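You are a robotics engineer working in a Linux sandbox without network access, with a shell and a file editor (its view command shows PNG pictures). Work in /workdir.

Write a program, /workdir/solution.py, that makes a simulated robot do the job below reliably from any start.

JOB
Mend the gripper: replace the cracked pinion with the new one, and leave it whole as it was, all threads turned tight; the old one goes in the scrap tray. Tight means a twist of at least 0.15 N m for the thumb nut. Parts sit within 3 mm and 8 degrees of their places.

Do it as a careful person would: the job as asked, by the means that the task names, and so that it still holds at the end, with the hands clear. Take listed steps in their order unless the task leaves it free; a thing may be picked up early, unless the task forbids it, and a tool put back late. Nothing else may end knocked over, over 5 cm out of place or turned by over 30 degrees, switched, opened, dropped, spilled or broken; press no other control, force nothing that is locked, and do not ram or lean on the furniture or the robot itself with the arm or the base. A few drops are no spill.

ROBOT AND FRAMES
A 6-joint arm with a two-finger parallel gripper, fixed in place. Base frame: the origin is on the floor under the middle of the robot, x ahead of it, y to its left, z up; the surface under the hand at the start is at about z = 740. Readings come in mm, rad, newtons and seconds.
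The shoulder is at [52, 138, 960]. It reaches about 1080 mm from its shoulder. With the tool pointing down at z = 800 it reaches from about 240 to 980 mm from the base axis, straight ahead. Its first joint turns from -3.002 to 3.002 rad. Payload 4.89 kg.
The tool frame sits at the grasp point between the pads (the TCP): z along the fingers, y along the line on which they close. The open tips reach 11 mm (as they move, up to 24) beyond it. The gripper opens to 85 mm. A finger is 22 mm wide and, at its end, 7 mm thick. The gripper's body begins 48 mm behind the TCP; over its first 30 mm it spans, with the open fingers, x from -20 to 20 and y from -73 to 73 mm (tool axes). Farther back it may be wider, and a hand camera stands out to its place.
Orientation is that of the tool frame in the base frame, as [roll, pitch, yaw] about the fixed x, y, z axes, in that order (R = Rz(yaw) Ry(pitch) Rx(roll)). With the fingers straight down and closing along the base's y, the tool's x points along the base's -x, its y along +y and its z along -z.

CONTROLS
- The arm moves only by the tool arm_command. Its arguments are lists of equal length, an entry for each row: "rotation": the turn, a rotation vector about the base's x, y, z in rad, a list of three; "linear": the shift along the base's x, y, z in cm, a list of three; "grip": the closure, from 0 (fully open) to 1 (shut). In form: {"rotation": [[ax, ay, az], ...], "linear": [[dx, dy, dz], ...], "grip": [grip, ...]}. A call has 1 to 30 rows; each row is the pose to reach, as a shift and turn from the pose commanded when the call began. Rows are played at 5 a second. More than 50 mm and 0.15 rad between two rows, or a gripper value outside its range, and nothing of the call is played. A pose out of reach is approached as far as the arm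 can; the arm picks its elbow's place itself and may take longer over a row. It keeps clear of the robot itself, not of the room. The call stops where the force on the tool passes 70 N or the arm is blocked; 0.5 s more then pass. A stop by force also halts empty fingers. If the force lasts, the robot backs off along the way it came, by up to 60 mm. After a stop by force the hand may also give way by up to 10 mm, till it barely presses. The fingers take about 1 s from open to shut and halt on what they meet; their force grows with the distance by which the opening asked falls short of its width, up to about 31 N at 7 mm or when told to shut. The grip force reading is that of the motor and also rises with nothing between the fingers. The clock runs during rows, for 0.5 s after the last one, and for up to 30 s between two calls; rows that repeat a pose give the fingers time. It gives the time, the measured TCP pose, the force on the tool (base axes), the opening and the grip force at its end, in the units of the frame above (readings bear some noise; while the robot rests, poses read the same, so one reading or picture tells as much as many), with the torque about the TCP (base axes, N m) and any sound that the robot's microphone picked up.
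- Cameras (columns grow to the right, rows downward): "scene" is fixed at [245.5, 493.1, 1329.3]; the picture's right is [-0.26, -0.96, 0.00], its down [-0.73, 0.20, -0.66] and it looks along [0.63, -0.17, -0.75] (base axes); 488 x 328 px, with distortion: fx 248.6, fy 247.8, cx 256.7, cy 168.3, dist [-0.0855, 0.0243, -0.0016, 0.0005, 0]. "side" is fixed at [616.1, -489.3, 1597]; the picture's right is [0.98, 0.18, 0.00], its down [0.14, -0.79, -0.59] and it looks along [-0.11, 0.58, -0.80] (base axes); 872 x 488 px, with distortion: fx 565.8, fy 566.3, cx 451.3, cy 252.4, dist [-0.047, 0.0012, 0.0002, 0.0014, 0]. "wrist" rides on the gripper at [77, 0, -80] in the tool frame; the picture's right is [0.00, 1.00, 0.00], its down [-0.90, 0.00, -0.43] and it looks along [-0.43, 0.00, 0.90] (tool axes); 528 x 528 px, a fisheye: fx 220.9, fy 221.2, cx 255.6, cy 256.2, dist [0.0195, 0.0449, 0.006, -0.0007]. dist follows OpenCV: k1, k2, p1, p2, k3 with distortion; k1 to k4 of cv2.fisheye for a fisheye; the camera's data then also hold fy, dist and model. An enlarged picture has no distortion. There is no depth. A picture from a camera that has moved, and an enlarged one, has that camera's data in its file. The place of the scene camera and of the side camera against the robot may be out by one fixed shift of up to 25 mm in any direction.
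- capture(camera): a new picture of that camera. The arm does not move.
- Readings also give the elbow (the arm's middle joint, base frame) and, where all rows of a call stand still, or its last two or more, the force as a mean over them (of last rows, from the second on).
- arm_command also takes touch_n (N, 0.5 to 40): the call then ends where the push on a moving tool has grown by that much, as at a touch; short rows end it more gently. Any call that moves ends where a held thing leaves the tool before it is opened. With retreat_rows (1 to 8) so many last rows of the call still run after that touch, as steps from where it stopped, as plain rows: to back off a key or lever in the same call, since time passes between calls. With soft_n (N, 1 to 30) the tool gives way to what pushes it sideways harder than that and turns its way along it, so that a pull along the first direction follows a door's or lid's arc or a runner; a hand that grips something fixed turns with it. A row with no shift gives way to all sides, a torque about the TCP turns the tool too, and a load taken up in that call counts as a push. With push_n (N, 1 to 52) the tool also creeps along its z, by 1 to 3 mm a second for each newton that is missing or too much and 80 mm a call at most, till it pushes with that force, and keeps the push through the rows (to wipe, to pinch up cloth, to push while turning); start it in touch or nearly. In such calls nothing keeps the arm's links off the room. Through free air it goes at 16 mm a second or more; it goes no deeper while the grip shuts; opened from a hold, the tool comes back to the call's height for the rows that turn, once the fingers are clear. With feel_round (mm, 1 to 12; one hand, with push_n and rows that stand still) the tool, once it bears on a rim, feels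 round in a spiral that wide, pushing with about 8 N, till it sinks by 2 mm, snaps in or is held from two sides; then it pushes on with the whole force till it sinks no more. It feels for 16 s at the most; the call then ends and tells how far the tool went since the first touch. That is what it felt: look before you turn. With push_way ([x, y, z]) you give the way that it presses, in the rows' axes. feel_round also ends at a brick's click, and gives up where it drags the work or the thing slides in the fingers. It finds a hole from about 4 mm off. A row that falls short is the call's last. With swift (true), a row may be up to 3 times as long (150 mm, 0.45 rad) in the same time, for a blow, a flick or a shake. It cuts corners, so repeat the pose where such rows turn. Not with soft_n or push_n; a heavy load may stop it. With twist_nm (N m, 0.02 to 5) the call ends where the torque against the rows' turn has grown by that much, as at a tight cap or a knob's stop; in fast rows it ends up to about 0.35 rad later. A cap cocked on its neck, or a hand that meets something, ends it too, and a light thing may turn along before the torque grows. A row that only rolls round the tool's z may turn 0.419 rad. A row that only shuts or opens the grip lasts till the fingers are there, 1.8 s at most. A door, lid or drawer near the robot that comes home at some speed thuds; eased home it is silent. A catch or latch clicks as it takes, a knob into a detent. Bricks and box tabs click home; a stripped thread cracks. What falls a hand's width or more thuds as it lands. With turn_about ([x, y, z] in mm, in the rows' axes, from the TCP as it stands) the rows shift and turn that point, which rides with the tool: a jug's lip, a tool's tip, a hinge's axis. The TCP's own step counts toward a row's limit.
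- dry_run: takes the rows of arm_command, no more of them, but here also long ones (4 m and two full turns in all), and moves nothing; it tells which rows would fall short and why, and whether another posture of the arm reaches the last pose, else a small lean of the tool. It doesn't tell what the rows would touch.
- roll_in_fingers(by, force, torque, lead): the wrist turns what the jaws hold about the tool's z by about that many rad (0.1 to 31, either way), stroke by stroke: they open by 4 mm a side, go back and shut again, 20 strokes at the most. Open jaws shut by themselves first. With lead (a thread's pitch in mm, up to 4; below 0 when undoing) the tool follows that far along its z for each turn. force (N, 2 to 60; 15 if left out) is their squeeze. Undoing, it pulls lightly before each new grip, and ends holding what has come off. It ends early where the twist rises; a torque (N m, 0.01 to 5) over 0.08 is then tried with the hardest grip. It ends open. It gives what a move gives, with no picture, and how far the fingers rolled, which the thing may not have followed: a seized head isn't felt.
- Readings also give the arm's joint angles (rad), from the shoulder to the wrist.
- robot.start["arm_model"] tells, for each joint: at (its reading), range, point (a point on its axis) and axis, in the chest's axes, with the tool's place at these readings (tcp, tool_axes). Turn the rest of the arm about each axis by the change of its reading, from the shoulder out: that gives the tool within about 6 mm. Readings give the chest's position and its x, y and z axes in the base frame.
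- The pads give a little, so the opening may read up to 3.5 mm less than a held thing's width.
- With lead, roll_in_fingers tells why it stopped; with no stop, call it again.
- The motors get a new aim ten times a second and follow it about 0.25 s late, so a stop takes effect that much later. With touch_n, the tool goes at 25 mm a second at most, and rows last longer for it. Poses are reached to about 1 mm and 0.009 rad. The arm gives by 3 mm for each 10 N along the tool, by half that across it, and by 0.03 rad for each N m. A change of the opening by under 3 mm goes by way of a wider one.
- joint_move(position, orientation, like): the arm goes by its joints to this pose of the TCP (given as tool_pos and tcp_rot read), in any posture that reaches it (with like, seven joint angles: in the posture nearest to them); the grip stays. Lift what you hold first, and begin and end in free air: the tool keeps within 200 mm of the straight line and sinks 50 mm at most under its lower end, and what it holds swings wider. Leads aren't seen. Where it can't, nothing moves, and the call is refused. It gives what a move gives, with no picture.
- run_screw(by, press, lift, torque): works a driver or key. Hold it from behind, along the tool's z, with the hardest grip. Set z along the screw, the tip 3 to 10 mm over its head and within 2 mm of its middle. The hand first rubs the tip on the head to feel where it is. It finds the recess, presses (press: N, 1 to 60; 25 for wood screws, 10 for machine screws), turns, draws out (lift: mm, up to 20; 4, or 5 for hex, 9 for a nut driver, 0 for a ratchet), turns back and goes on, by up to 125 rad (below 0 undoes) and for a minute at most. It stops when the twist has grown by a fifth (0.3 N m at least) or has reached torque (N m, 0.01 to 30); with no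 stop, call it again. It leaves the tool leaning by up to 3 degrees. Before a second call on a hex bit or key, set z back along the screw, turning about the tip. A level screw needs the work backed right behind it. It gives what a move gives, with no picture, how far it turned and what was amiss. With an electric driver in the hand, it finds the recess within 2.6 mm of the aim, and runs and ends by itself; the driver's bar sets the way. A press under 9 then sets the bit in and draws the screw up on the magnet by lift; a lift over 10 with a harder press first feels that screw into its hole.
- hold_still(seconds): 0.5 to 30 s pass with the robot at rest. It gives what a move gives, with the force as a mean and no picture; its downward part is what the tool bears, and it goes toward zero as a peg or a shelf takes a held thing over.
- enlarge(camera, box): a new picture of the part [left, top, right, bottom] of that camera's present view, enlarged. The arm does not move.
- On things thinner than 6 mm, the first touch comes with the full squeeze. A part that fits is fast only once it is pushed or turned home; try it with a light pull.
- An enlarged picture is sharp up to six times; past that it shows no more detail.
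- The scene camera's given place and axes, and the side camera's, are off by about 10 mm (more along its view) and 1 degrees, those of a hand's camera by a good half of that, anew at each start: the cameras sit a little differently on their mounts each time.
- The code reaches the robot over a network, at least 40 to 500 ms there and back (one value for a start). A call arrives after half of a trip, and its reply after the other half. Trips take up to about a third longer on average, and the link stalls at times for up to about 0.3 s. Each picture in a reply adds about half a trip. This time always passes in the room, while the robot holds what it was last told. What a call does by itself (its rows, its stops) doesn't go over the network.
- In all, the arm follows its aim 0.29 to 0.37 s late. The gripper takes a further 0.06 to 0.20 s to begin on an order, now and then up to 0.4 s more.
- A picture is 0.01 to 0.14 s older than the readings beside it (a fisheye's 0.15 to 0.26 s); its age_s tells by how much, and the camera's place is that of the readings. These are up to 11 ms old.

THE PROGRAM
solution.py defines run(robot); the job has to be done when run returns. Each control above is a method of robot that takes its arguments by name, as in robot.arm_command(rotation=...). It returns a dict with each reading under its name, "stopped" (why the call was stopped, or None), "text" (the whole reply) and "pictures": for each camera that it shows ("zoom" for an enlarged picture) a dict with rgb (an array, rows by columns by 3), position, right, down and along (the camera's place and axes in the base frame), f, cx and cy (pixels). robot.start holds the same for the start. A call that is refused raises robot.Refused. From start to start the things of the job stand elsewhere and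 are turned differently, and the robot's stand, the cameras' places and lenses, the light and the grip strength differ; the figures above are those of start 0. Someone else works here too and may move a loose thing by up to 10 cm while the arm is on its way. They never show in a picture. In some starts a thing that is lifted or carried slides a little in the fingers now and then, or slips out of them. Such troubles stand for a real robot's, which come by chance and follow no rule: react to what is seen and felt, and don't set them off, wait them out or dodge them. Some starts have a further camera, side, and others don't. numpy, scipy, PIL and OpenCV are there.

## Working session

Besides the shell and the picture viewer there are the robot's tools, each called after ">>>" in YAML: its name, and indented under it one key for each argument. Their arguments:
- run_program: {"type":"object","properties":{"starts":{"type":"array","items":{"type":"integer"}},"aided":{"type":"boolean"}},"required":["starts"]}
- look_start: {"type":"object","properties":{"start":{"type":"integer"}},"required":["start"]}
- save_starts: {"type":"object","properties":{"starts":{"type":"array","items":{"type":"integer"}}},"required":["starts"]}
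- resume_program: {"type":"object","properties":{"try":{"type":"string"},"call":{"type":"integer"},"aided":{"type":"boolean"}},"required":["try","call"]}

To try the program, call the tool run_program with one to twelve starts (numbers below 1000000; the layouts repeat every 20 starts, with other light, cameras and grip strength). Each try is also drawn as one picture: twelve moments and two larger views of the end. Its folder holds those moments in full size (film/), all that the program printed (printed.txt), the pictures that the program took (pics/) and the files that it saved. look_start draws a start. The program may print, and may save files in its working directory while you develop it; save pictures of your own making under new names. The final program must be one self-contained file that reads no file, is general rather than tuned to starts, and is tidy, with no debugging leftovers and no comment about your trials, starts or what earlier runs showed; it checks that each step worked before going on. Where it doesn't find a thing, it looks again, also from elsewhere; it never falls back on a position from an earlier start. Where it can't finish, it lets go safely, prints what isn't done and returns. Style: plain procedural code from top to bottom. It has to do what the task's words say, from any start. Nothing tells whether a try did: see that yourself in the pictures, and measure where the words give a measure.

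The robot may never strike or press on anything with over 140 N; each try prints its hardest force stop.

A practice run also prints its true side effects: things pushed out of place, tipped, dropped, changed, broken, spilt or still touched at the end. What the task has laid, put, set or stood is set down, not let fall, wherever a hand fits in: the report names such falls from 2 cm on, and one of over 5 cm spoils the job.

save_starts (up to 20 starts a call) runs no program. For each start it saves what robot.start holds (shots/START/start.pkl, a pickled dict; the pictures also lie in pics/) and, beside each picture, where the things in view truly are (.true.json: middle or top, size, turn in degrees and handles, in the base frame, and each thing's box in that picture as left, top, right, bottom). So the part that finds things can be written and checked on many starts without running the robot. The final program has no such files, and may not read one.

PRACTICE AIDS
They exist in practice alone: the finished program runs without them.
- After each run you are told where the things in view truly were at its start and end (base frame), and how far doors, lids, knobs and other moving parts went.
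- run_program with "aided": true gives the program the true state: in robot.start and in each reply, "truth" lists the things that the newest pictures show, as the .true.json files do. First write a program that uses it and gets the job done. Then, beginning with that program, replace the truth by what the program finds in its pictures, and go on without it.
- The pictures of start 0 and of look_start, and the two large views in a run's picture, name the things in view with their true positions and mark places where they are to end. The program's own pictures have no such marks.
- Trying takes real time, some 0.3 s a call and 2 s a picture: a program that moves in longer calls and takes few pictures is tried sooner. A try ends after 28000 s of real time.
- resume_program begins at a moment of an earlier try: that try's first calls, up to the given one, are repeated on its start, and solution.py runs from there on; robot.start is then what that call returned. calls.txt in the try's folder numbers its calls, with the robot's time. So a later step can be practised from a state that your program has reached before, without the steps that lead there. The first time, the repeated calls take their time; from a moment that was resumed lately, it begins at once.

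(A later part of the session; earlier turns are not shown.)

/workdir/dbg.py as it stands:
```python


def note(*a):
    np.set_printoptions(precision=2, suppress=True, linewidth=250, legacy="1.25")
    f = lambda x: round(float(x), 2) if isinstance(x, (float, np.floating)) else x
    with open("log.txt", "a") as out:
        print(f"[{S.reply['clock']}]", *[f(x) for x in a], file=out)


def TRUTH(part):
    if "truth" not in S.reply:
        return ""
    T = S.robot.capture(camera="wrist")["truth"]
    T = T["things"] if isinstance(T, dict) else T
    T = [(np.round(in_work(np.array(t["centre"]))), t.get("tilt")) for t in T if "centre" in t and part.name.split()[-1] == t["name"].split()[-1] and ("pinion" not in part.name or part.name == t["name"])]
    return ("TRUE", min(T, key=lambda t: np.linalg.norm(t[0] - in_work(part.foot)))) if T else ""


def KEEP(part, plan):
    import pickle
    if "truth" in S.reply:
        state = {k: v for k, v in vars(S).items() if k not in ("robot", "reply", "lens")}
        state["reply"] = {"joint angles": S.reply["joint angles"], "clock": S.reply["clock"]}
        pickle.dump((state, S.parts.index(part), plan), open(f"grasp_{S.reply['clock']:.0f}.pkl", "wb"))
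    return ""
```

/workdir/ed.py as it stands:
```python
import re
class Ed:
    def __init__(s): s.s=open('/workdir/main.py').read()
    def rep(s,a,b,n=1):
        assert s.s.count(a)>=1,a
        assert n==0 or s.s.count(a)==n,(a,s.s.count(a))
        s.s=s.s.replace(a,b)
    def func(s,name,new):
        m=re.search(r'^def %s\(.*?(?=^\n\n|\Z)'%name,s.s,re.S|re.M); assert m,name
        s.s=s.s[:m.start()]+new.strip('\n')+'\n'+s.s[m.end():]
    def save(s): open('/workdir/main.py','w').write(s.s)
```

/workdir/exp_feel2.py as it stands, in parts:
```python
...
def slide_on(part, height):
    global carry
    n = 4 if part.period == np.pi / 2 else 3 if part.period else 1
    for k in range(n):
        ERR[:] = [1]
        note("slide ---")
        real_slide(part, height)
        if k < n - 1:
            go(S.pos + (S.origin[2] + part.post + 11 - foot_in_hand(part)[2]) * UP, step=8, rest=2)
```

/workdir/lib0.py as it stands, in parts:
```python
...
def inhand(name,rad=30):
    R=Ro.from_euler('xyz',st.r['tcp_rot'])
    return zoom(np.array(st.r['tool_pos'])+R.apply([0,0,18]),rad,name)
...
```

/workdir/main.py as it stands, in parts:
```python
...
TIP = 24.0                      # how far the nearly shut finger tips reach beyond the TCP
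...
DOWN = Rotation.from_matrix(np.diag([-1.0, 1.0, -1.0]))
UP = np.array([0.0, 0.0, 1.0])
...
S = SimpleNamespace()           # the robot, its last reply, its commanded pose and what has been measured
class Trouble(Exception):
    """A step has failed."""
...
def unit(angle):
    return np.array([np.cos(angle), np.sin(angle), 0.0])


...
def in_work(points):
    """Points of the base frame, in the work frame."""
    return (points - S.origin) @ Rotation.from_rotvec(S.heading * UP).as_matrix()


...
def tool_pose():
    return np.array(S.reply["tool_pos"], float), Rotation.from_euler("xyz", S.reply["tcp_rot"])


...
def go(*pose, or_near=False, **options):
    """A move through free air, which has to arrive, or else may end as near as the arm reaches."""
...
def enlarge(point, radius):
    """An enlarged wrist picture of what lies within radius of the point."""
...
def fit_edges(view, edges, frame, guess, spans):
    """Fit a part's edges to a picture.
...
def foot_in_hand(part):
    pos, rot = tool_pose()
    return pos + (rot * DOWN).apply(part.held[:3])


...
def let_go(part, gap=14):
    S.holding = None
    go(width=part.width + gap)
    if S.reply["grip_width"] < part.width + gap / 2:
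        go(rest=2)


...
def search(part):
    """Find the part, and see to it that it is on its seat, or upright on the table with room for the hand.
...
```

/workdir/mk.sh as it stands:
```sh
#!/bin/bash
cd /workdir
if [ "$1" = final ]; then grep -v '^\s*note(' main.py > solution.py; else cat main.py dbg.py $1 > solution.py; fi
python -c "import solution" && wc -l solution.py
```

```bash
cd /workdir; for s in 4 7 9 14; do echo == $s; grep -E "slide|FEEL|AFTER|WIGGLE" runs/034_start$s/log.txt | sed -E 's/ +/ /g; s/^\[[0-9.]+\] //; s/the commanded pose is now the measured one//; s/stopped in row 3: it sank and bears again, or is held from two sides;/ok/' | tr '\n' ' ' | sed 's/slide ---/\n/g' | grep -E "FEEL" | sed 's/slide //g' | cut -c1-330; done
```

```text
== 4
 new pinion True [ 0.23 0.69 65.65] [0.2, -1.7, 0.1] FEEL ok  [ 0.59 0.48 44.15] [0.7, -0.7, 0.0] AFTER True [ 0.59 0.48 44.15] [0.4, 0.2, 0.3] 
 new pinion True [ 0.49 0.49 48.61] [3.7, -2.4, 0.3] FEEL None [ 0.34 0.61 44. ] [-8.2, -0.9, 9.3] AFTER True [ 0.46 0.63 44. ] [-1.8, -1.7, 0.3] 
 spacer bush True [ 0.49 0.85 91.8 ] [-1.0, -1.3, 0.0] FEEL ok  [ 0.33 0.33 68.7 ] [0.5, -0.5, 1.3] AFTER True [ 0.38 0.39 68.7 ] [-1.0, 0.4, 1.1] 
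 near thumb nut True [ 0.21 -51.27 100.96] [-0.8, -1.1, 0.1] FEEL ok  [ 0.28 -52.19 94.46] [-0.7, -0.8, 1.4] AFTER True [ 0.28 -52.14 94.46] [-0.2, -0.5, 0.6] 
== 7
 new pinion True [ 0.36 0.36 89.9 ] [1.3, 1.2, 0.3] FEEL ok  [ 0.26 0.42 43.57] [0.1, -0.6, 0.4] AFTER True [ 0.38 0.41 43.57] [1.2, -0.4, -0.2] 
 new pinion True [ 0.66 0.68 52.72] [3.1, 3.2, -1.9] FEEL ok  [ 0.42 0.71 43.49] [0.8, 0.0, 0.2] AFTER True [ 0.42 0.85 43.49] [0.9, -0.4, 1.5] 
 new pinion True [-0.18 0.12 89.58] [3.7, -3.3, -2.0] FEEL ok  [-0.33 0.33 51.17] [0.5, 0.2, 1.0] AFTER True [-0.54 0.52 43.67] [-0.5, 0.8, 0.1] 
 new pinion True [ 0.09 -1.09 87.58] [-0.3, -0.5, 1.6] FEEL ok  [ 2.91 3.09 39.58] [0.0, -0.2, -0.1] AFTER True [ 2.94 3.26 39.58] [-0.5, 0.0, 0.2] 
 spacer bush True [ 0.07 0.24 81.45] [1.1, 4.7, -2.2] FEEL ok  [-0.06 0.73 68.85] [-0.2, -1.8, 1.1] AFTER True [-0.03 0.84 68.74] [-3.1, -0.4, 2.5] 
 bearing bridge True [ 0.59 0.08 99.39] [-0.2, 0.1, -1.4] FEEL ok  [-0.31 -0.03 81.7 ] [-0.1, -1.0, 0.4] AFTER True [-0.14 0.14 81.59] [0.8, -0.6, 1.8] 
== 9
 spacer bush True [ 0.33 1.41 91.92] [0.6, 0.2, -0.1] FEEL ok  [-0.39 0.45 68.92] [0.1, -0.1, 0.6] AFTER True [-0.18 0.66 68.82] [-0.7, -0.7, 0.9] 
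 bearing True [-0.36 0.71 91.94] [-0.1, 0.4, -0.9] FEEL ok  [-0.45 -0.14 81.55] [-0.5, 0.7, 0.9] AFTER True [-0.38 -0.07 81.55] [-0.7, -0.5, 1.2] 
 bearing bridge True [ 0.47 0.33 100.3 ] [-1.6, 0.2, -1.4] FEEL ok  [-0.44 0.13 82.07] [-0.3, -0.4, 0.8] AFTER True [-0.44 0.13 82.07] [0.6, 0.4, 0.9] 
 bearing bridge True [ 0.26 -0.44 88.06] [-3.4, 4.0, 1.3] FEEL ok  [-0.13 -0.44 81.96] [0.9, 0.1, 0.2] AFTER True [-0.13 -0.44 82.06] [-1.0, 0.0, 0.3] 
== 14
 new pinion True [ 0.15 0.34 66.43] [-0.3, 0.8, -0.2] FEEL ok  [-0.1 -0.07 44.63] [1.2, -0.4, 0.8] AFTER True [-0.19 -0.01 44.53] [0.7, 0.8, 0.9] 
 new pinion True [-0.4 0.16 66.36] [-0.7, 0.1, 0.6] FEEL ok  [-0.04 -0.19 44.76] [0.1, -0.3, 0.6] AFTER True [-0.11 -0.26 44.66] [0.7, 0.0, 0.7] 
 new pinion True [-0.52 -0.3 66.26] [0.3, -1.1, 0.0] FEEL ok  [ 0.29 0.06 44.56] [0.2, 1.1, 0.9] AFTER True [ 0.18 0.09 44.46] [-0.2, 0.7, 1.2] 
 spacer bush True [-0.05 1.4 92.28] [1.0, -0.1, -0.4] FEEL ok  [ 0.16 0.01 68.88] [0.5, 0.3, 0.3] AFTER True [ 0.3 0.3 68.78] [0.4, 0.0, 0.7] 
 bearing bridge True [-0.42 0.83 87.88] [-1.9, -3.7, 0.7] FEEL ok  [-0.14 0.44 81.88] [0.1, -0.4, -0.3] AFTER True [ 0.07 0.37 81.88] [0.0, 0.4, 0.4] 
 near thumb nut True [ 0.85 -52.97 101.17] [-0.9, 0.7, 1.6] FEEL ok  [ -0.08 -52.41 94.07] [0.1, 0.5, 0.5] AFTER True [ -0.08 -52.41 94.07] [-0.3, 0.1, 0.7] 
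```

```bash
cd /workdir && grep -E "new pinion|FEEL|AFTER" runs/034_start7/log.txt | sed -E 's/ +/ /g; s/the commanded pose is now the measured one//; s/stopped in row 3: it sank and bears again, or is held from two sides;/ok/' | cut -c1-200 | sed -n 3,26p; ls runs/034_start7/pics | wc -l; grep -n enlarge runs/034_start7/calls.txt | sed -n 20,34p
```

```text
[473.1] fit new pinion [-224.32 21.46 -0. ] tilt 0 yaw 44 0.56 [-0.02 -0.01]
[486.6] standing new pinion [0.67 0.15 0. ] 44.45 0.45 bias [ 0.32 -0. -0.45] foot [-224.78 22.29 0. ]
[488.5] carry new pinion 35 [[-224, 22, 36], [-188, -17, 36], [-149, -59, 36], [-108, -85, 36], [-53, -85, 36], [-23, -50, 111], [0, 0, 101]]
[497.1] in hand new pinion [ 0.93 0.08 -1.2 ] 45.11 0.49 | [ 0.76 0.09 -1.41] [ 1.08 45.15] 0.5
[503.4] slide new pinion True [ 0.36 0.36 89.9 ] [1.3, 1.2, 0.3]
[511.0] FEEL ok  [ 0.26 0.42 43.57] [0.1, -0.6, 0.4]
[513.2] AFTER True [ 0.38 0.41 43.57] [1.2, -0.4, -0.2]
[516.0] carry new pinion 3 [[0, 0, 101], [0, 0, 101], [0, 0, 101], [0, 0, 101], [0, 0, 101], [0, 0, 101], [0, 0, 101]]
[517.5] in hand new pinion [ 0.16 0.04 -0.19] 45.03 0.49 | [-0.15 0.04 -0.59] [ 1.84 44.87] 0.49
[526.2] slide new pinion True [ 0.66 0.68 52.72] [3.1, 3.2, -1.9]
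[530.1] FEEL ok  [ 0.42 0.71 43.49] [0.8, 0.0, 0.2]
[532.4] AFTER True [ 0.42 0.85 43.49] [0.9, -0.4, 1.5]
[535.1] carry new pinion 3 [[0, 0, 101], [0, 0, 101], [0, 0, 101], [0, 0, 101], [0, 0, 101], [0, 0, 101], [0, 0, 101]]
[536.6] in hand new pinion [-0.24 -0.04 0.37] 44.96 0.49 | [-0.4 -0. 0.12] [ 1. 44.81] 0.49
[545.0] slide new pinion True [-0.18 0.12 89.58] [3.7, -3.3, -2.0]
[552.1] FEEL ok  [-0.33 0.33 51.17] [0.5, 0.2, 1.0]
[560.6] AFTER True [-0.54 0.52 43.67] [-0.5, 0.8, 0.1]
[563.4] carry new pinion 3 [[-1, 1, 102], [-1, 1, 102], [-1, 1, 102], [-1, 1, 102], [-1, 1, 102], [-1, 1, 102], [0, 0, 101]]
[564.8] in hand new pinion [ 3.47 -0.11 -3.78] 45.31 0.46 | [ 2.53 -0.09 -3.38] [ 1.52 45.12] 0.48
[570.9] slide new pinion True [ 0.09 -1.09 87.58] [-0.3, -0.5, 1.6]
[582.5] FEEL ok  [ 2.91 3.09 39.58] [0.0, -0.2, -0.1]
[585.1] AFTER True [ 2.94 3.26 39.58] [-0.5, 0.0, 0.2]
[624.6] FEEL ok  [-0.06 0.73 68.85] [-0.2, -1.8, 1.1]
[626.8] AFTER True [-0.03 0.84 68.74] [-3.1, -0.4, 2.5]
144
238:238 402.1 s enlarge
241:241 410.8 s enlarge
260:260 436.9 s enlarge
264:264 451.0 s enlarge
275:275 465.4 s enlarge
278:278 469.6 s enlarge
281:281 473.2 s enlarge
294:294 486.8 s enlarge
298:298 497.2 s enlarge
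308:308 517.6 s enlarge
319:319 536.7 s enlarge
336:336 564.9 s enlarge
348:348 591.4 s enlarge
357:357 600.9 s enlarge
360:360 608.8 s enlarge
```

```bash
cd /workdir && cat > slides.py <<'EOF'
import glob,re,sys,collections,numpy as np
seat={"new pinion":(0,45,45),"spacer bush":(0,69,45),"bearing":(0,81,45),"bearing bridge":(0,82,90),"near thumb nut":(-52,94,90),"far thumb nut":(52,94,90)}
R=collections.defaultdict(list)
vec=lambda s:np.array([float(v) for v in s.split()])
for f in sorted(glob.glob("runs/0[23]*/log.txt")):
    if int(f[5:8])<22: continue
    cur=None
    for l in open(f):
        m=re.search(r"standing (.*?) \[",l)
        if m: cur=m[1]; tot=np.zeros(3); bias=vec(re.search(r"bias \[(.*?)\]",l)[1]); continue
        m=re.search(r"in hand (.*?) \[(.*?)\] (\S+) (\S+) \| \[(.*?)\] \[(.*?)\] (\S+)",l)
        if m and m[1]==cur:
            tilt=abs(vec(m[6])[0])>2.3 and float(m[7])>float(m[4])+0.04
            tot=tot+vec(m[5] if tilt else m[2]); sc=float(m[4]); continue
        m=re.search(r"(?:slide (.*?)|AFTER) True \[(.*?)\]",l)
        if m and cur in seat:
            y,z,a=seat[cur]; p=vec(m[2])-[0,y,z]
            if p[2]<1.5:
                a=np.radians(a); e=np.array([p[0]*np.cos(a)+p[1]*np.sin(a),p[2]])
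                R[cur].append((f[5:-8],tot[[0,2]],e,bias[[0,2]],sc))
np.set_printoptions(precision=1,suppress=True)
for k,v in R.items():
    T=np.array([x[1] for x in v]);E=np.array([x[2] for x in v])
    print("==",k,len(v),"err sd",E.std(0),"mean",E.mean(0),"true sd (small)",(T-E)[np.abs(T-E).max(1)<1.2].std(0))
    for n,t,e,b,s in v:
        if np.abs(t-e).max()>1.2 or np.abs(e).max()>1.6: print("  ",n,"measured",t,"err",e,"true",t-e,"bias",b,s)
EOF
python slides.py
```

```text
== new pinion 81 err sd [0.7 0.8] mean [ 0.3 -0.7] true sd (small) [0.3 0.2]
   022_start26 measured [ 1.1 -1.6] err [ 0.9 -1.7] true [0.3 0.1] bias [ 0.4 -0.5] 0.51
   023_start14 measured [ 1.5 -1.9] err [ 0.7 -1.9] true [ 0.8 -0. ] bias [-0.2  0.2] 0.53
   023_start16 measured [ 1.4 -1.8] err [ 1.3 -1.8] true [ 0. -0.] bias [-0.1  0.1] 0.47
   028_start9 measured [ 1.6 -1.6] err [ 1.6 -1.9] true [0.  0.3] bias [ 0.3 -0.5] 0.43
   029_start34 measured [ 1.2 -1.4] err [ 0.9 -1.8] true [0.3 0.4] bias [ 0.2 -0.2] 0.54
   029_start35 measured [ 1.6 -2. ] err [ 1.4 -2.2] true [0.2 0.2] bias [-0.  0.] 0.52
   029_start40 measured [ 1.2 -1.6] err [ 0.6 -1.6] true [ 0.5 -0. ] bias [ 0.1 -0.1] 0.53
   031_start46 measured [ 1.4 -1.8] err [ 0.9 -1.9] true [0.5 0.1] bias [ 0.1 -0.2] 0.47
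   034_start7 measured [ 4.3 -4.8] err [ 4.4 -5.4] true [-0.1  0.6] bias [ 0.3 -0.5] 0.46
== spacer bush 69 err sd [0.3 0.3] mean [ 0.2 -0.1] true sd (small) [0.3 0.2]
   032_start16 measured [ 0.1 -2.2] err [ 0.6 -0.6] true [-0.4 -1.6] bias [ 0. -0.] 0.71
== bearing 69 err sd [0.4 0.5] mean [0.1 0.1] true sd (small) [0.3 0.3]
   028_start7 measured [ 1.3 -1.4] err [ 1.3 -1.6] true [-0.   0.2] bias [ 0.2 -0.3] 0.81
   029_start42 measured [ 1.7 -1.7] err [ 1.5 -2. ] true [0.2 0.3] bias [ 0.6 -0.8] 0.8
   031_start44 measured [-0.2 -1.1] err [0.1 0.2] true [-0.3 -1.3] bias [ 0.7 -0.9] 0.81
   031_start49 measured [-0.4 -1. ] err [-0.   0.6] true [-0.3 -1.6] bias [ 1.1 -1.3] 0.83
== bearing bridge 78 err sd [0.4 0.5] mean [-0.1  0. ] true sd (small) [0.4 0.3]
   022_start30 measured [ 0.5 -6.7] err [ 0.3 -0.5] true [ 0.2 -6.2] bias [ 0. -0.] 0.64
== near thumb nut 62 err sd [0.2 0.2] mean [-0.2  0.2] true sd (small) [0.2 0.2]
   031_start19 measured [ 0.1 -1.5] err [-0.3 -0.1] true [ 0.5 -1.4] bias [ 0.  -0.1] 0.79
   033_start32 measured [-0.2 -3.3] err [-0.4 -0.3] true [ 0.2 -3. ] bias [ 0.9 -1.2] 0.78
== far thumb nut 62 err sd [0.2 0.2] mean [ 0.1 -0.2] true sd (small) [0.2 0.2]
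   033_start51 measured [ 0.1 -2.3] err [ 0.4 -0.6] true [-0.3 -1.7] bias [ 0.3 -0.4] 0.76
```

```bash
cd /workdir && cp main.py main_034.py && python - <<'EOF'
from ed import Ed
e=Ed()
e.func("look_in_hand",'''
def look_in_hand(part, standing=False):
    """Measure the part's pose in the fingers.

    While it still stands where it was taken, its height is known. Later it counts as having slid straight down,
    if at all, unless another pose fits the picture clearly better.
    """
    pos, rot = tool_pose()
    frame = (pos, rot * DOWN)
    view = enlarge(pos + frame[1].apply(part.held[:3] + part.height / 2 * UP), min(part.length + 14, 72))
    far = Rotation.from_rotvec(part.hold * UP).apply(part.edges[:, :3])[:, 0] > -4
    edges = part.edges[~(far & (part.edges[:, 2] < part.tip))]
    turns = {np.pi / 2: 0.1, np.pi: 0.005}.get(part.period, 0)
    if standing:
        part.held, score = fit_edges(view, edges, frame, part.held * [0, 0, 1, 0, 0, 1], [8, 0.6, 0, 0, 0, turns])
        note("standing", part.name, part.held[:3], np.degrees(part.held[5]), score, "foot", in_work(foot_in_hand(part)))
        if score < 0.3:
            let_go(part)
            raise Trouble(f"the {part.name} is not in the fingers' middle")
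        return
    slid = fit_edges(view, edges, frame, part.held, [0, 0.6, 10, 0, 0, turns])
    free = fit_edges(view, edges, frame, part.held, [8, 0.6, 8, 0, 0.25, turns])
    note("in hand", part.name, (slid[0] - part.held)[:3], np.degrees(slid[0][5]), slid[1], "|", (free[0] - part.held)[:3], np.degrees(free[0][4:]), free[1])
    pose, score = free if free[1] > slid[1] + 0.08 else slid
    if score < 0.25:
        raise Trouble(f"the {part.name} cannot be made out in the fingers")
    part.held = pose
''')
e.rep('''                           bias=np.zeros(6), threaded=kind''','''                           threaded=kind''')
e.rep('''    S.holding, S.held_width, part.held = part, S.reply["grip_width"], np.r_[0, 0, -TIP - part.tip, 0, 0, part.hold]
''','''    pos, rot = tool_pose()
    S.holding, S.held_width = part, S.reply["grip_width"]
    part.held = np.r_[(rot * DOWN).inv().apply(part.foot - pos), 0, -S.lean @ unit(S.yaw + np.pi / 2), part.hold]
''')
e.rep('''    at, rot = tool_pose()
    part.held = np.r_[(rot * DOWN).inv().apply(part.foot - at), 0, -grasp.lean, 0]
''','')
e.rep('''    go(nut.seat + (height + TIP + nut.tip) * UP, yaw, (0, 0, 0))
''','''    nut.foot = nut.seat + height * UP
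    go(nut.foot + (TIP + nut.tip) * UP, yaw, (0, 0, 0))
''')
e.save()
EOF
grep -n "bias" main.py; ./mk.sh; awk 'length>120 && !/note\(/' main.py
```

```text
1321 solution.py
```

>>> run_program:
  starts: [55,56,57,58,59,60,61,62,63,64,65,66]

```text
start 55: the program ran to its end; ended at 871 s after 541 calls; force stops 0; side effects: none; picture: runs/035_start55/film.png
truly, at the start (base frame, mm): gripper jaw middle [623.0, 226.0, 815.0], turned -45.0 degrees; gripper jaw middle [664.0, 212.0, 815.0], turned 135.0 degrees; new pinion middle [541.0, 382.0, 752.0], turned -56.0 degrees; bearing bridge middle [644.0, 219.0, 832.0], turned -45.0 degrees; thumb nut middle [607.0, 182.0, 835.0], turned -45.0 degrees; thumb nut middle [680.0, 256.0, 835.0], turned -45.0 degrees; cracked pinion middle [644.0, 219.0, 797.0], turned -45.0 degrees; scrap top [891.0, -28.0, 744.0], turned -48.0 degrees
truly, at the end (base frame, mm): gripper jaw middle [623.0, 226.0, 815.0], turned -45.0 degrees; gripper jaw middle [664.0, 212.0, 815.0], turned 135.0 degrees; new pinion middle [644.0, 219.0, 797.0], turned -45.0 degrees; bearing bridge middle [643.0, 219.0, 832.0], turned -45.0 degrees; thumb nut middle [607.0, 182.0, 835.0], turned -159.0 degrees; thumb nut middle [680.0, 256.0, 835.0], turned -159.0 degrees; cracked pinion middle [893.0, -29.0, 756.0], turned 0.0 degrees; scrap top [891.0, -28.0, 744.0], turned -48.0 degrees; scrap tray middle [891.0, -28.0, 755.0], turned -48.0 degrees
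Done: the new pinion is in, both nuts are tight and the cracked pinion lies in the tray.

start 56: the program ran to its end; ended at 929 s after 585 calls; force stops 0; side effects: none; picture: runs/035_start56/film.png
truly, at the start (base frame, mm): gripper jaw middle [587.0, 120.0, 815.0], turned -45.0 degrees; gripper jaw middle [629.0, 106.0, 815.0], turned 135.0 degrees; new pinion middle [636.0, 286.0, 752.0], turned 67.0 degrees; bearing bridge middle [608.0, 113.0, 832.0], turned -45.0 degrees; thumb nut middle [571.0, 76.0, 835.0], turned -45.0 degrees; thumb nut middle [645.0, 150.0, 835.0], turned -45.0 degrees; cracked pinion middle [608.0, 113.0, 797.0], turned -45.0 degrees; scrap top [856.0, -135.0, 744.0], turned -48.0 degrees
truly, at the end (base frame, mm): gripper jaw middle [587.0, 120.0, 815.0], turned -45.0 degrees; gripper jaw middle [629.0, 106.0, 815.0], turned 135.0 degrees; new pinion middle [608.0, 113.0, 797.0], turned 45.0 degrees; bearing bridge middle [608.0, 113.0, 832.0], turned -45.0 degrees; thumb nut middle [571.0, 76.0, 835.0], turned -159.0 degrees; thumb nut middle [645.0, 150.0, 835.0], turned -159.0 degrees; cracked pinion middle [857.0, -134.0, 756.0], turned 0.0 degrees; scrap top [856.0, -135.0, 744.0], turned -48.0 degrees; scrap tray middle [856.0, -135.0, 755.0], turned -48.0 degrees; leaflet middle [923.0, 241.0, 873.0], turned -53.0 degrees
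Trying again, as the near thumb nut slipped out of the fingers.
Trying again, as the spacer bush is not between the fingers.
Done: the new pinion is in, both nuts are tight and the cracked pinion lies in the tray.

start 57: the program ran to its end; ended at 962 s after 614 calls; force stops 0; side effects: none; picture: runs/035_start57/film.png
truly, at the start (base frame, mm): gripper jaw middle [587.0, 262.0, 815.0], turned -45.0 degrees; gripper jaw middle [629.0, 247.0, 815.0], turned 135.0 degrees; new pinion middle [545.0, 105.0, 752.0], turned -82.0 degrees; bearing bridge middle [608.0, 254.0, 832.0], turned -45.0 degrees; thumb nut middle [571.0, 218.0, 835.0], turned -45.0 degrees; thumb nut middle [645.0, 291.0, 835.0], turned -45.0 degrees; cracked pinion middle [608.0, 254.0, 797.0], turned -45.0 degrees; scrap top [856.0, 7.0, 744.0], turned -48.0 degrees
truly, at the end (base frame, mm): gripper jaw middle [587.0, 262.0, 815.0], turned -45.0 degrees; gripper jaw middle [629.0, 247.0, 815.0], turned 135.0 degrees; new pinion middle [608.0, 254.0, 797.0], turned -45.0 degrees; bearing bridge middle [609.0, 255.0, 832.0], turned -45.0 degrees; thumb nut middle [571.0, 218.0, 835.0], turned -158.0 degrees; thumb nut middle [645.0, 291.0, 835.0], turned -158.0 degrees; cracked pinion middle [857.0, 7.0, 756.0], turned 0.0 degrees; scrap top [856.0, 7.0, 744.0], turned -48.0 degrees; scrap tray middle [856.0, 7.0, 755.0], turned -48.0 degrees
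Trying again, as the spacer bush slipped out of the fingers.
Trying again, as the far thumb nut is not between the fingers.
Done: the new pinion is in, both nuts are tight and the cracked pinion lies in the tray.

start 58: the program ran to its end; ended at 905 s after 551 calls; force stops 0; side effects: none; picture: runs/035_start58/film.png
truly, at the start (base frame, mm): gripper jaw middle [623.0, 297.0, 815.0], turned -45.0 degrees; gripper jaw middle [664.0, 282.0, 815.0], turned 135.0 degrees; new pinion middle [556.0, 401.0, 752.0], turned 85.0 degrees; bearing bridge middle [644.0, 290.0, 832.0], turned -45.0 degrees; thumb nut middle [607.0, 253.0, 835.0], turned -45.0 degrees; thumb nut middle [680.0, 327.0, 835.0], turned -45.0 degrees; cracked pinion middle [644.0, 290.0, 797.0], turned -45.0 degrees; scrap top [891.0, 42.0, 744.0], turned -48.0 degrees
truly, at the end (base frame, mm): gripper jaw middle [623.0, 297.0, 815.0], turned -45.0 degrees; gripper jaw middle [664.0, 282.0, 815.0], turned 135.0 degrees; new pinion middle [644.0, 290.0, 797.0], turned 135.0 degrees; bearing bridge middle [643.0, 290.0, 832.0], turned -45.0 degrees; thumb nut middle [607.0, 253.0, 835.0], turned -156.0 degrees; thumb nut middle [680.0, 327.0, 835.0], turned -159.0 degrees; cracked pinion middle [892.0, 41.0, 756.0], turned 0.0 degrees; scrap top [891.0, 42.0, 744.0], turned -48.0 degrees; scrap tray middle [891.0, 42.0, 755.0], turned -48.0 degrees
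Done: the new pinion is in, both nuts are tight and the cracked pinion lies in the tray.

start 59: the program ran to its end; ended at 931 s after 577 calls; force stops 0; side effects: none; picture: runs/035_start59/film.png
truly, at the start (base frame, mm): gripper jaw middle [517.0, 262.0, 815.0], turned -45.0 degrees; gripper jaw middle [558.0, 247.0, 815.0], turned 135.0 degrees; new pinion middle [407.0, 345.0, 752.0], turned -39.0 degrees; bearing bridge middle [537.0, 255.0, 832.0], turned -45.0 degrees; thumb nut middle [501.0, 218.0, 835.0], turned -45.0 degrees; thumb nut middle [574.0, 291.0, 835.0], turned -45.0 degrees; cracked pinion middle [537.0, 255.0, 797.0], turned -45.0 degrees; scrap top [785.0, 7.0, 744.0], turned -48.0 degrees; scrap tray middle [785.0, 7.0, 755.0], turned -48.0 degrees
truly, at the end (base frame, mm): gripper jaw middle [517.0, 262.0, 815.0], turned -45.0 degrees; gripper jaw middle [558.0, 247.0, 815.0], turned 135.0 degrees; new pinion middle [537.0, 254.0, 797.0], turned -45.0 degrees; bearing bridge middle [537.0, 255.0, 832.0], turned -45.0 degrees; thumb nut middle [501.0, 218.0, 835.0], turned -159.0 degrees; thumb nut middle [574.0, 291.0, 835.0], turned -158.0 degrees; cracked pinion middle [785.0, 7.0, 756.0], turned 0.0 degrees; scrap top [785.0, 7.0, 744.0], turned -48.0 degrees; scrap tray middle [785.0, 7.0, 755.0], turned -48.0 degrees; leaflet middle [823.0, 345.0, 873.0], turned -34.0 degrees
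Trying again, as the bearing bridge slipped out of the fingers.
Done: the new pinion is in, both nuts are tight and the cracked pinion lies in the tray.

start 60: the program ran to its end; ended at 906 s after 538 calls; force stops 0; side effects: none; picture: runs/035_start60/film.png
truly, at the start (base frame, mm): gripper jaw middle [552.0, 156.0, 815.0], turned -45.0 degrees; gripper jaw middle [594.0, 141.0, 815.0], turned 135.0 degrees; new pinion middle [323.0, 320.0, 752.0], turned -69.0 degrees; bearing bridge middle [573.0, 148.0, 832.0], turned -45.0 degrees; thumb nut middle [536.0, 112.0, 835.0], turned -45.0 degrees; thumb nut middle [610.0, 185.0, 835.0], turned -45.0 degrees; cracked pinion middle [573.0, 148.0, 797.0], turned -45.0 degrees; scrap top [820.0, -99.0, 744.0], turned -48.0 degrees; scrap tray middle [820.0, -99.0, 755.0], turned -48.0 degrees
truly, at the end (base frame, mm): gripper jaw middle [552.0, 156.0, 815.0], turned -45.0 degrees; gripper jaw middle [594.0, 141.0, 815.0], turned 135.0 degrees; new pinion middle [573.0, 148.0, 797.0], turned -45.0 degrees; bearing bridge middle [573.0, 148.0, 832.0], turned -45.0 degrees; thumb nut middle [536.0, 112.0, 835.0], turned -160.0 degrees; thumb nut middle [610.0, 185.0, 835.0], turned -162.0 degrees; cracked pinion middle [822.0, -99.0, 756.0], turned 0.0 degrees; scrap top [820.0, -99.0, 744.0], turned -48.0 degrees; scrap tray middle [820.0, -99.0, 755.0], turned -48.0 degrees
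Done: the new pinion is in, both nuts are tight and the cracked pinion lies in the tray.

start 61: the program ran to its end; ended at 463 s after 243 calls; force stops 0; side effects: none; picture: runs/035_start61/film.png
truly, at the start (base frame, mm): gripper jaw middle [517.0, 262.0, 815.0], turned -45.0 degrees; gripper jaw middle [558.0, 247.0, 815.0], turned 135.0 degrees; new pinion middle [484.0, 447.0, 752.0], turned -109.0 degrees; bearing bridge middle [537.0, 255.0, 832.0], turned -45.0 degrees; thumb nut middle [501.0, 218.0, 835.0], turned -45.0 degrees; thumb nut middle [574.0, 291.0, 835.0], turned -45.0 degrees; cracked pinion middle [537.0, 255.0, 797.0], turned -45.0 degrees; scrap top [785.0, 7.0, 744.0], turned -48.0 degrees; scrap tray middle [785.0, 7.0, 755.0], turned -48.0 degrees
truly, at the end (base frame, mm): gripper jaw middle [516.0, 262.0, 815.0], turned -45.0 degrees; gripper jaw middle [594.0, 212.0, 841.0], turned 135.0 degrees; new pinion middle [484.0, 447.0, 752.0], turned -109.0 degrees; spacer bush middle [537.0, 255.0, 815.0], turned -51.0 degrees; shaft bearing middle [537.0, 255.0, 825.0], turned -51.0 degrees; bearing bridge middle [629.0, 91.0, 750.0], turned 176.0 degrees; thumb nut middle [444.0, 163.0, 747.0], turned -141.0 degrees; thumb nut middle [390.0, 485.0, 747.0], turned -140.0 degrees; cracked pinion middle [537.0, 255.0, 797.0], turned -49.0 degrees; scrap top [785.0, 7.0, 744.0], turned -48.0 degrees; scrap tray middle [785.0, 7.0, 755.0], turned -48.0 degrees; leaflet middle [755.0, 418.0, 873.0], turned -40.0 degrees
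Trying again, as the bearing bridge slipped out of the fingers.
Stopped, as the bearing bridge was not found. Not done: take off the bearing bridge; take off the bearing; take off the spacer bush; put the cracked pinion in the scrap tray; set the jaws to their marks; fit the new pinion; fit the spacer bush; fit the bearing; fit the bearing bridge; screw the near thumb nut on tight; screw the far thumb nut on tight; check the work.

start 62: the program ran to its end; ended at 890 s after 559 calls; force stops 0; side effects: none; picture: runs/035_start62/film.png
truly, at the start (base frame, mm): gripper jaw middle [623.0, 156.0, 815.0], turned -45.0 degrees; gripper jaw middle [664.0, 141.0, 815.0], turned 135.0 degrees; new pinion middle [416.0, 362.0, 752.0], turned -157.0 degrees; bearing bridge middle [643.0, 148.0, 832.0], turned -45.0 degrees; thumb nut middle [607.0, 112.0, 835.0], turned -45.0 degrees; thumb nut middle [680.0, 185.0, 835.0], turned -45.0 degrees; cracked pinion middle [643.0, 148.0, 797.0], turned -45.0 degrees; scrap top [891.0, -99.0, 744.0], turned -48.0 degrees
truly, at the end (base frame, mm): gripper jaw middle [623.0, 156.0, 815.0], turned -45.0 degrees; gripper jaw middle [664.0, 141.0, 815.0], turned 135.0 degrees; new pinion middle [644.0, 148.0, 797.0], turned -135.0 degrees; bearing bridge middle [644.0, 148.0, 832.0], turned -45.0 degrees; thumb nut middle [607.0, 112.0, 835.0], turned -158.0 degrees; thumb nut middle [680.0, 185.0, 835.0], turned -159.0 degrees; cracked pinion middle [892.0, -100.0, 756.0], turned 0.0 degrees; scrap top [891.0, -99.0, 744.0], turned -48.0 degrees; scrap tray middle [891.0, -99.0, 755.0], turned -48.0 degrees
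Done: the new pinion is in, both nuts are tight and the cracked pinion lies in the tray.

start 63: the program ran to its end; ended at 885 s after 554 calls; force stops 0; side effects: none; picture: runs/035_start63/film.png
truly, at the start (base frame, mm): gripper jaw middle [658.0, 120.0, 815.0], turned -45.0 degrees; gripper jaw middle [700.0, 106.0, 815.0], turned 135.0 degrees; new pinion middle [386.0, 324.0, 752.0], turned 114.0 degrees; bearing bridge middle [679.0, 113.0, 832.0], turned -45.0 degrees; thumb nut middle [642.0, 76.0, 835.0], turned -45.0 degrees; thumb nut middle [716.0, 150.0, 835.0], turned -45.0 degrees; cracked pinion middle [679.0, 113.0, 797.0], turned -45.0 degrees; scrap top [926.0, -135.0, 744.0], turned -48.0 degrees
truly, at the end (base frame, mm): gripper jaw middle [658.0, 120.0, 815.0], turned -45.0 degrees; gripper jaw middle [700.0, 106.0, 815.0], turned 135.0 degrees; new pinion middle [678.0, 113.0, 797.0], turned 135.0 degrees; bearing bridge middle [679.0, 113.0, 832.0], turned -45.0 degrees; thumb nut middle [642.0, 76.0, 835.0], turned -158.0 degrees; thumb nut middle [716.0, 150.0, 835.0], turned -157.0 degrees; cracked pinion middle [927.0, -135.0, 756.0], turned 0.0 degrees; scrap top [926.0, -135.0, 744.0], turned -48.0 degrees; scrap tray middle [926.0, -135.0, 755.0], turned -48.0 degrees
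Done: the new pinion is in, both nuts are tight and the cracked pinion lies in the tray.

start 64: the program ran to its end; ended at 898 s after 561 calls; force stops 0; side effects: none; picture: runs/035_start64/film.png
truly, at the start (base frame, mm): gripper jaw middle [729.0, 191.0, 815.0], turned -45.0 degrees; gripper jaw middle [770.0, 177.0, 815.0], turned 135.0 degrees; new pinion middle [706.0, 378.0, 752.0], turned -166.0 degrees; bearing bridge middle [750.0, 184.0, 832.0], turned -45.0 degrees; thumb nut middle [713.0, 147.0, 835.0], turned -45.0 degrees; thumb nut middle [786.0, 221.0, 835.0], turned -45.0 degrees; cracked pinion middle [750.0, 184.0, 797.0], turned -45.0 degrees; scrap top [997.0, -64.0, 744.0], turned -48.0 degrees
truly, at the end (base frame, mm): gripper jaw middle [729.0, 191.0, 815.0], turned -45.0 degrees; gripper jaw middle [770.0, 177.0, 815.0], turned 135.0 degrees; new pinion middle [749.0, 184.0, 797.0], turned -135.0 degrees; bearing bridge middle [749.0, 184.0, 832.0], turned -45.0 degrees; thumb nut middle [713.0, 147.0, 835.0], turned -157.0 degrees; thumb nut middle [786.0, 221.0, 835.0], turned -157.0 degrees; cracked pinion middle [972.0, -56.0, 756.0], turned -3.0 degrees; scrap top [998.0, -64.0, 744.0], turned -48.0 degrees; scrap tray middle [998.0, -64.0, 755.0], turned -48.0 degrees
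Done: the new pinion is in, both nuts are tight and the cracked pinion lies in the tray.

start 65: the program ran to its end; ended at 868 s after 542 calls; force stops 0; side effects: none; picture: runs/035_start65/film.png
truly, at the start (base frame, mm): gripper jaw middle [587.0, 120.0, 815.0], turned -45.0 degrees; gripper jaw middle [629.0, 106.0, 815.0], turned 135.0 degrees; new pinion middle [483.0, 241.0, 752.0], turned -6.0 degrees; bearing bridge middle [608.0, 113.0, 832.0], turned -45.0 degrees; thumb nut middle [571.0, 76.0, 835.0], turned -45.0 degrees; thumb nut middle [645.0, 150.0, 835.0], turned -45.0 degrees; cracked pinion middle [608.0, 113.0, 797.0], turned -45.0 degrees; scrap top [856.0, -135.0, 744.0], turned -48.0 degrees
truly, at the end (base frame, mm): gripper jaw middle [587.0, 120.0, 815.0], turned -45.0 degrees; gripper jaw middle [629.0, 106.0, 815.0], turned 135.0 degrees; new pinion middle [608.0, 113.0, 797.0], turned -45.0 degrees; bearing bridge middle [608.0, 113.0, 832.0], turned -45.0 degrees; thumb nut middle [571.0, 76.0, 835.0], turned -156.0 degrees; thumb nut middle [645.0, 150.0, 835.0], turned -155.0 degrees; cracked pinion middle [856.0, -135.0, 756.0], turned 0.0 degrees; scrap top [856.0, -135.0, 744.0], turned -48.0 degrees; scrap tray middle [856.0, -135.0, 755.0], turned -48.0 degrees; leaflet middle [910.0, 303.0, 873.0], turned -60.0 degrees
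Done: the new pinion is in, both nuts are tight and the cracked pinion lies in the tray.

start 66: the program ran to its end; ended at 966 s after 582 calls; force stops 0; side effects: none; picture: runs/035_start66/film.png
truly, at the start (base frame, mm): gripper jaw middle [658.0, 120.0, 815.0], turned -45.0 degrees; gripper jaw middle [700.0, 106.0, 815.0], turned 135.0 degrees; new pinion middle [572.0, 357.0, 752.0], turned 92.0 degrees; bearing bridge middle [679.0, 113.0, 832.0], turned -45.0 degrees; thumb nut middle [642.0, 76.0, 835.0], turned -45.0 degrees; thumb nut middle [716.0, 150.0, 835.0], turned -45.0 degrees; cracked pinion middle [679.0, 113.0, 797.0], turned -45.0 degrees; scrap top [926.0, -135.0, 744.0], turned -48.0 degrees; leaflet middle [934.0, 212.0, 873.0], turned -63.0 degrees
truly, at the end (base frame, mm): gripper jaw middle [658.0, 120.0, 815.0], turned -45.0 degrees; gripper jaw middle [700.0, 106.0, 815.0], turned 135.0 degrees; new pinion middle [679.0, 113.0, 797.0], turned 135.0 degrees; bearing bridge middle [679.0, 113.0, 832.0], turned -45.0 degrees; thumb nut middle [642.0, 76.0, 835.0], turned -162.0 degrees; thumb nut middle [716.0, 150.0, 835.0], turned -156.0 degrees; cracked pinion middle [927.0, -135.0, 756.0], turned 0.0 degrees; scrap top [926.0, -135.0, 744.0], turned -48.0 degrees; scrap tray middle [926.0, -135.0, 755.0], turned -48.0 degrees; leaflet middle [934.0, 212.0, 873.0], turned -63.0 degrees
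Trying again, as the bearing bridge is not between the fingers.
Done: the new pinion is in, both nuts are tight and the cracked pinion lies in the tray.
```

```bash
cd /workdir; sed -n '/standing bearing bridge/,$p' runs/035_start61/log.txt | sed -E 's/ +/ /g' | cut -c1-230 | head -40; ls runs/035_start61/pics | tail -32 | grep png; grep -E "in hand|standing" runs/035_start*/log.txt | sed -E 's/ +/ /g' | cut -c6-200 > /tmp/inhand.txt; python - <<'EOF'
import re,collections,numpy as np
D=collections.defaultdict(list);St=collections.defaultdict(list)
for l in open('/tmp/inhand.txt'):
    m=re.search(r"standing (.*?) \[.*?\] (\S+) (\S+)",l)
    if m: St[m[1]].append(float(m[3])); continue
    m=re.search(r"in hand (.*?) \[(.*?)\] (\S+) (\S+) \| \[(.*?)\] \[(.*?)\] (\S+)",l)
    D[m[1]].append((float(m[4]),float(m[7])-float(m[4]),float(m[2].split()[2])))
for k in D:
    a=np.array(D[k]); print(k,"standing min",min(St[k]),"slid min",a[:,0].min(),"free-slid max",a[:,1].max().round(2),"dz",a[:,2].min(),a[:,2].max())
EOF
grep -c FEEL runs/035_*/log.txt | cut -d: -f2 | tr '\n' ' '; grep "nut foot" runs/035_*/log.txt | awk '{print $NF}' | tr '\n' ' '
```

```text
[334.7] standing bearing bridge [ 0.28 -0.09 -24.96] -0.22 0.48 foot [ 0.13 0.2 82. ]
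[337.4] carry bearing bridge 24 [[-1, -1, 111], [35, -3, 117], [71, -5, 117], [107, -8, 109], [143, -10, 36], [179, -12, 36], [218, -15, 36]]
[340.6] stop stopped in row 12: the held thing left the tool; the commanded pose is now the measured one [108.95 -9.16 128.86] 0.0 []
[340.6] TROUBLE the bearing bridge slipped out of the fingers [108.95 -9.16 128.86]
[347.9] blob [184.13 -53.44 0. ] 1.21 0.04
[353.7] fit bearing bridge [181.98 -54.23 0. ] tilt 0 yaw -49 0.3 [0. 0.06]
[360.8] fit bearing bridge [-0.42 0.4 82. ] tilt 0 yaw 90 0.08 [0.01 0.03]
[369.4] blob [179.97 -52.71 0. ] 1.24 0.03
[375.2] fit bearing bridge [184.39 -51.75 0. ] tilt 0 yaw -53 0.29 [0. 0.05]
[384.1] blob [188.87 -52.21 0. ] 1.22 0.04
[389.9] fit bearing bridge [184.75 -51.31 0. ] tilt 0 yaw -53 0.3 [0. 0.05]
[406.2] blob [169.8 -53.19 0. ] 1.37 0.05
[406.2] blob [233.98 202.64 0. ] 0.35 0.13
[412.0] fit bearing bridge [183.63 -54.15 0. ] tilt 0 yaw -50 0.29 [0. 0.06]
[420.3] fit bearing bridge [239.46 200.58 0. ] tilt 0 yaw 87 0.11 [0.09 0.1 ]
[432.1] blob [175.98 -54.36 0. ] 1.16 0.03
[438.0] fit bearing bridge [183.11 -54.17 0. ] tilt 0 yaw -50 0.3 [0. 0.05]
[457.8] TROUBLE the bearing bridge was not found [319.67 159.39 320. ]
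237_zoom.png
240_wrist.png
243_wrist.png
246_zoom.png
249_wrist.png
253_zoom.png
256_wrist.png
258_wrist.png
262_zoom.png
265_zoom.png
267_wrist.png
269_wrist.png
273_zoom.png
276_wrist.png
278_wrist.png
280_wrist.png
near thumb nut standing min 0.68 slid min 0.69 free-slid max 0.08 dz -3.64 0.4
far thumb nut standing min 0.65 slid min 0.67 free-slid max 0.11 dz -0.79 0.32
bearing bridge standing min 0.43 slid min 0.55 free-slid max 0.07 dz -2.27 0.1
bearing standing min 0.75 slid min 0.76 free-slid max 0.03 dz -0.15 0.05
spacer bush standing min 0.5 slid min 0.7 free-slid max 0.01 dz -0.1 0.1
cracked pinion standing min 0.42 slid min 0.47 free-slid max 0.04 dz -0.13 0.01
new pinion standing min 0.4 slid min 0.42 free-slid max 0.04 dz -0.54 0.0
0 1 1 0 0 0 0 1 0 2 1 2 87.78] 87.97] 87.68] 87.71] 87.45] 87.77] 87.78] 87.83] 88.09] 86.92] 87.69] 87.63] 87.48] 87.45] 87.98] 86.63] 87.68] 86.82] ] 87.84] 87.27] 87.56] 
```

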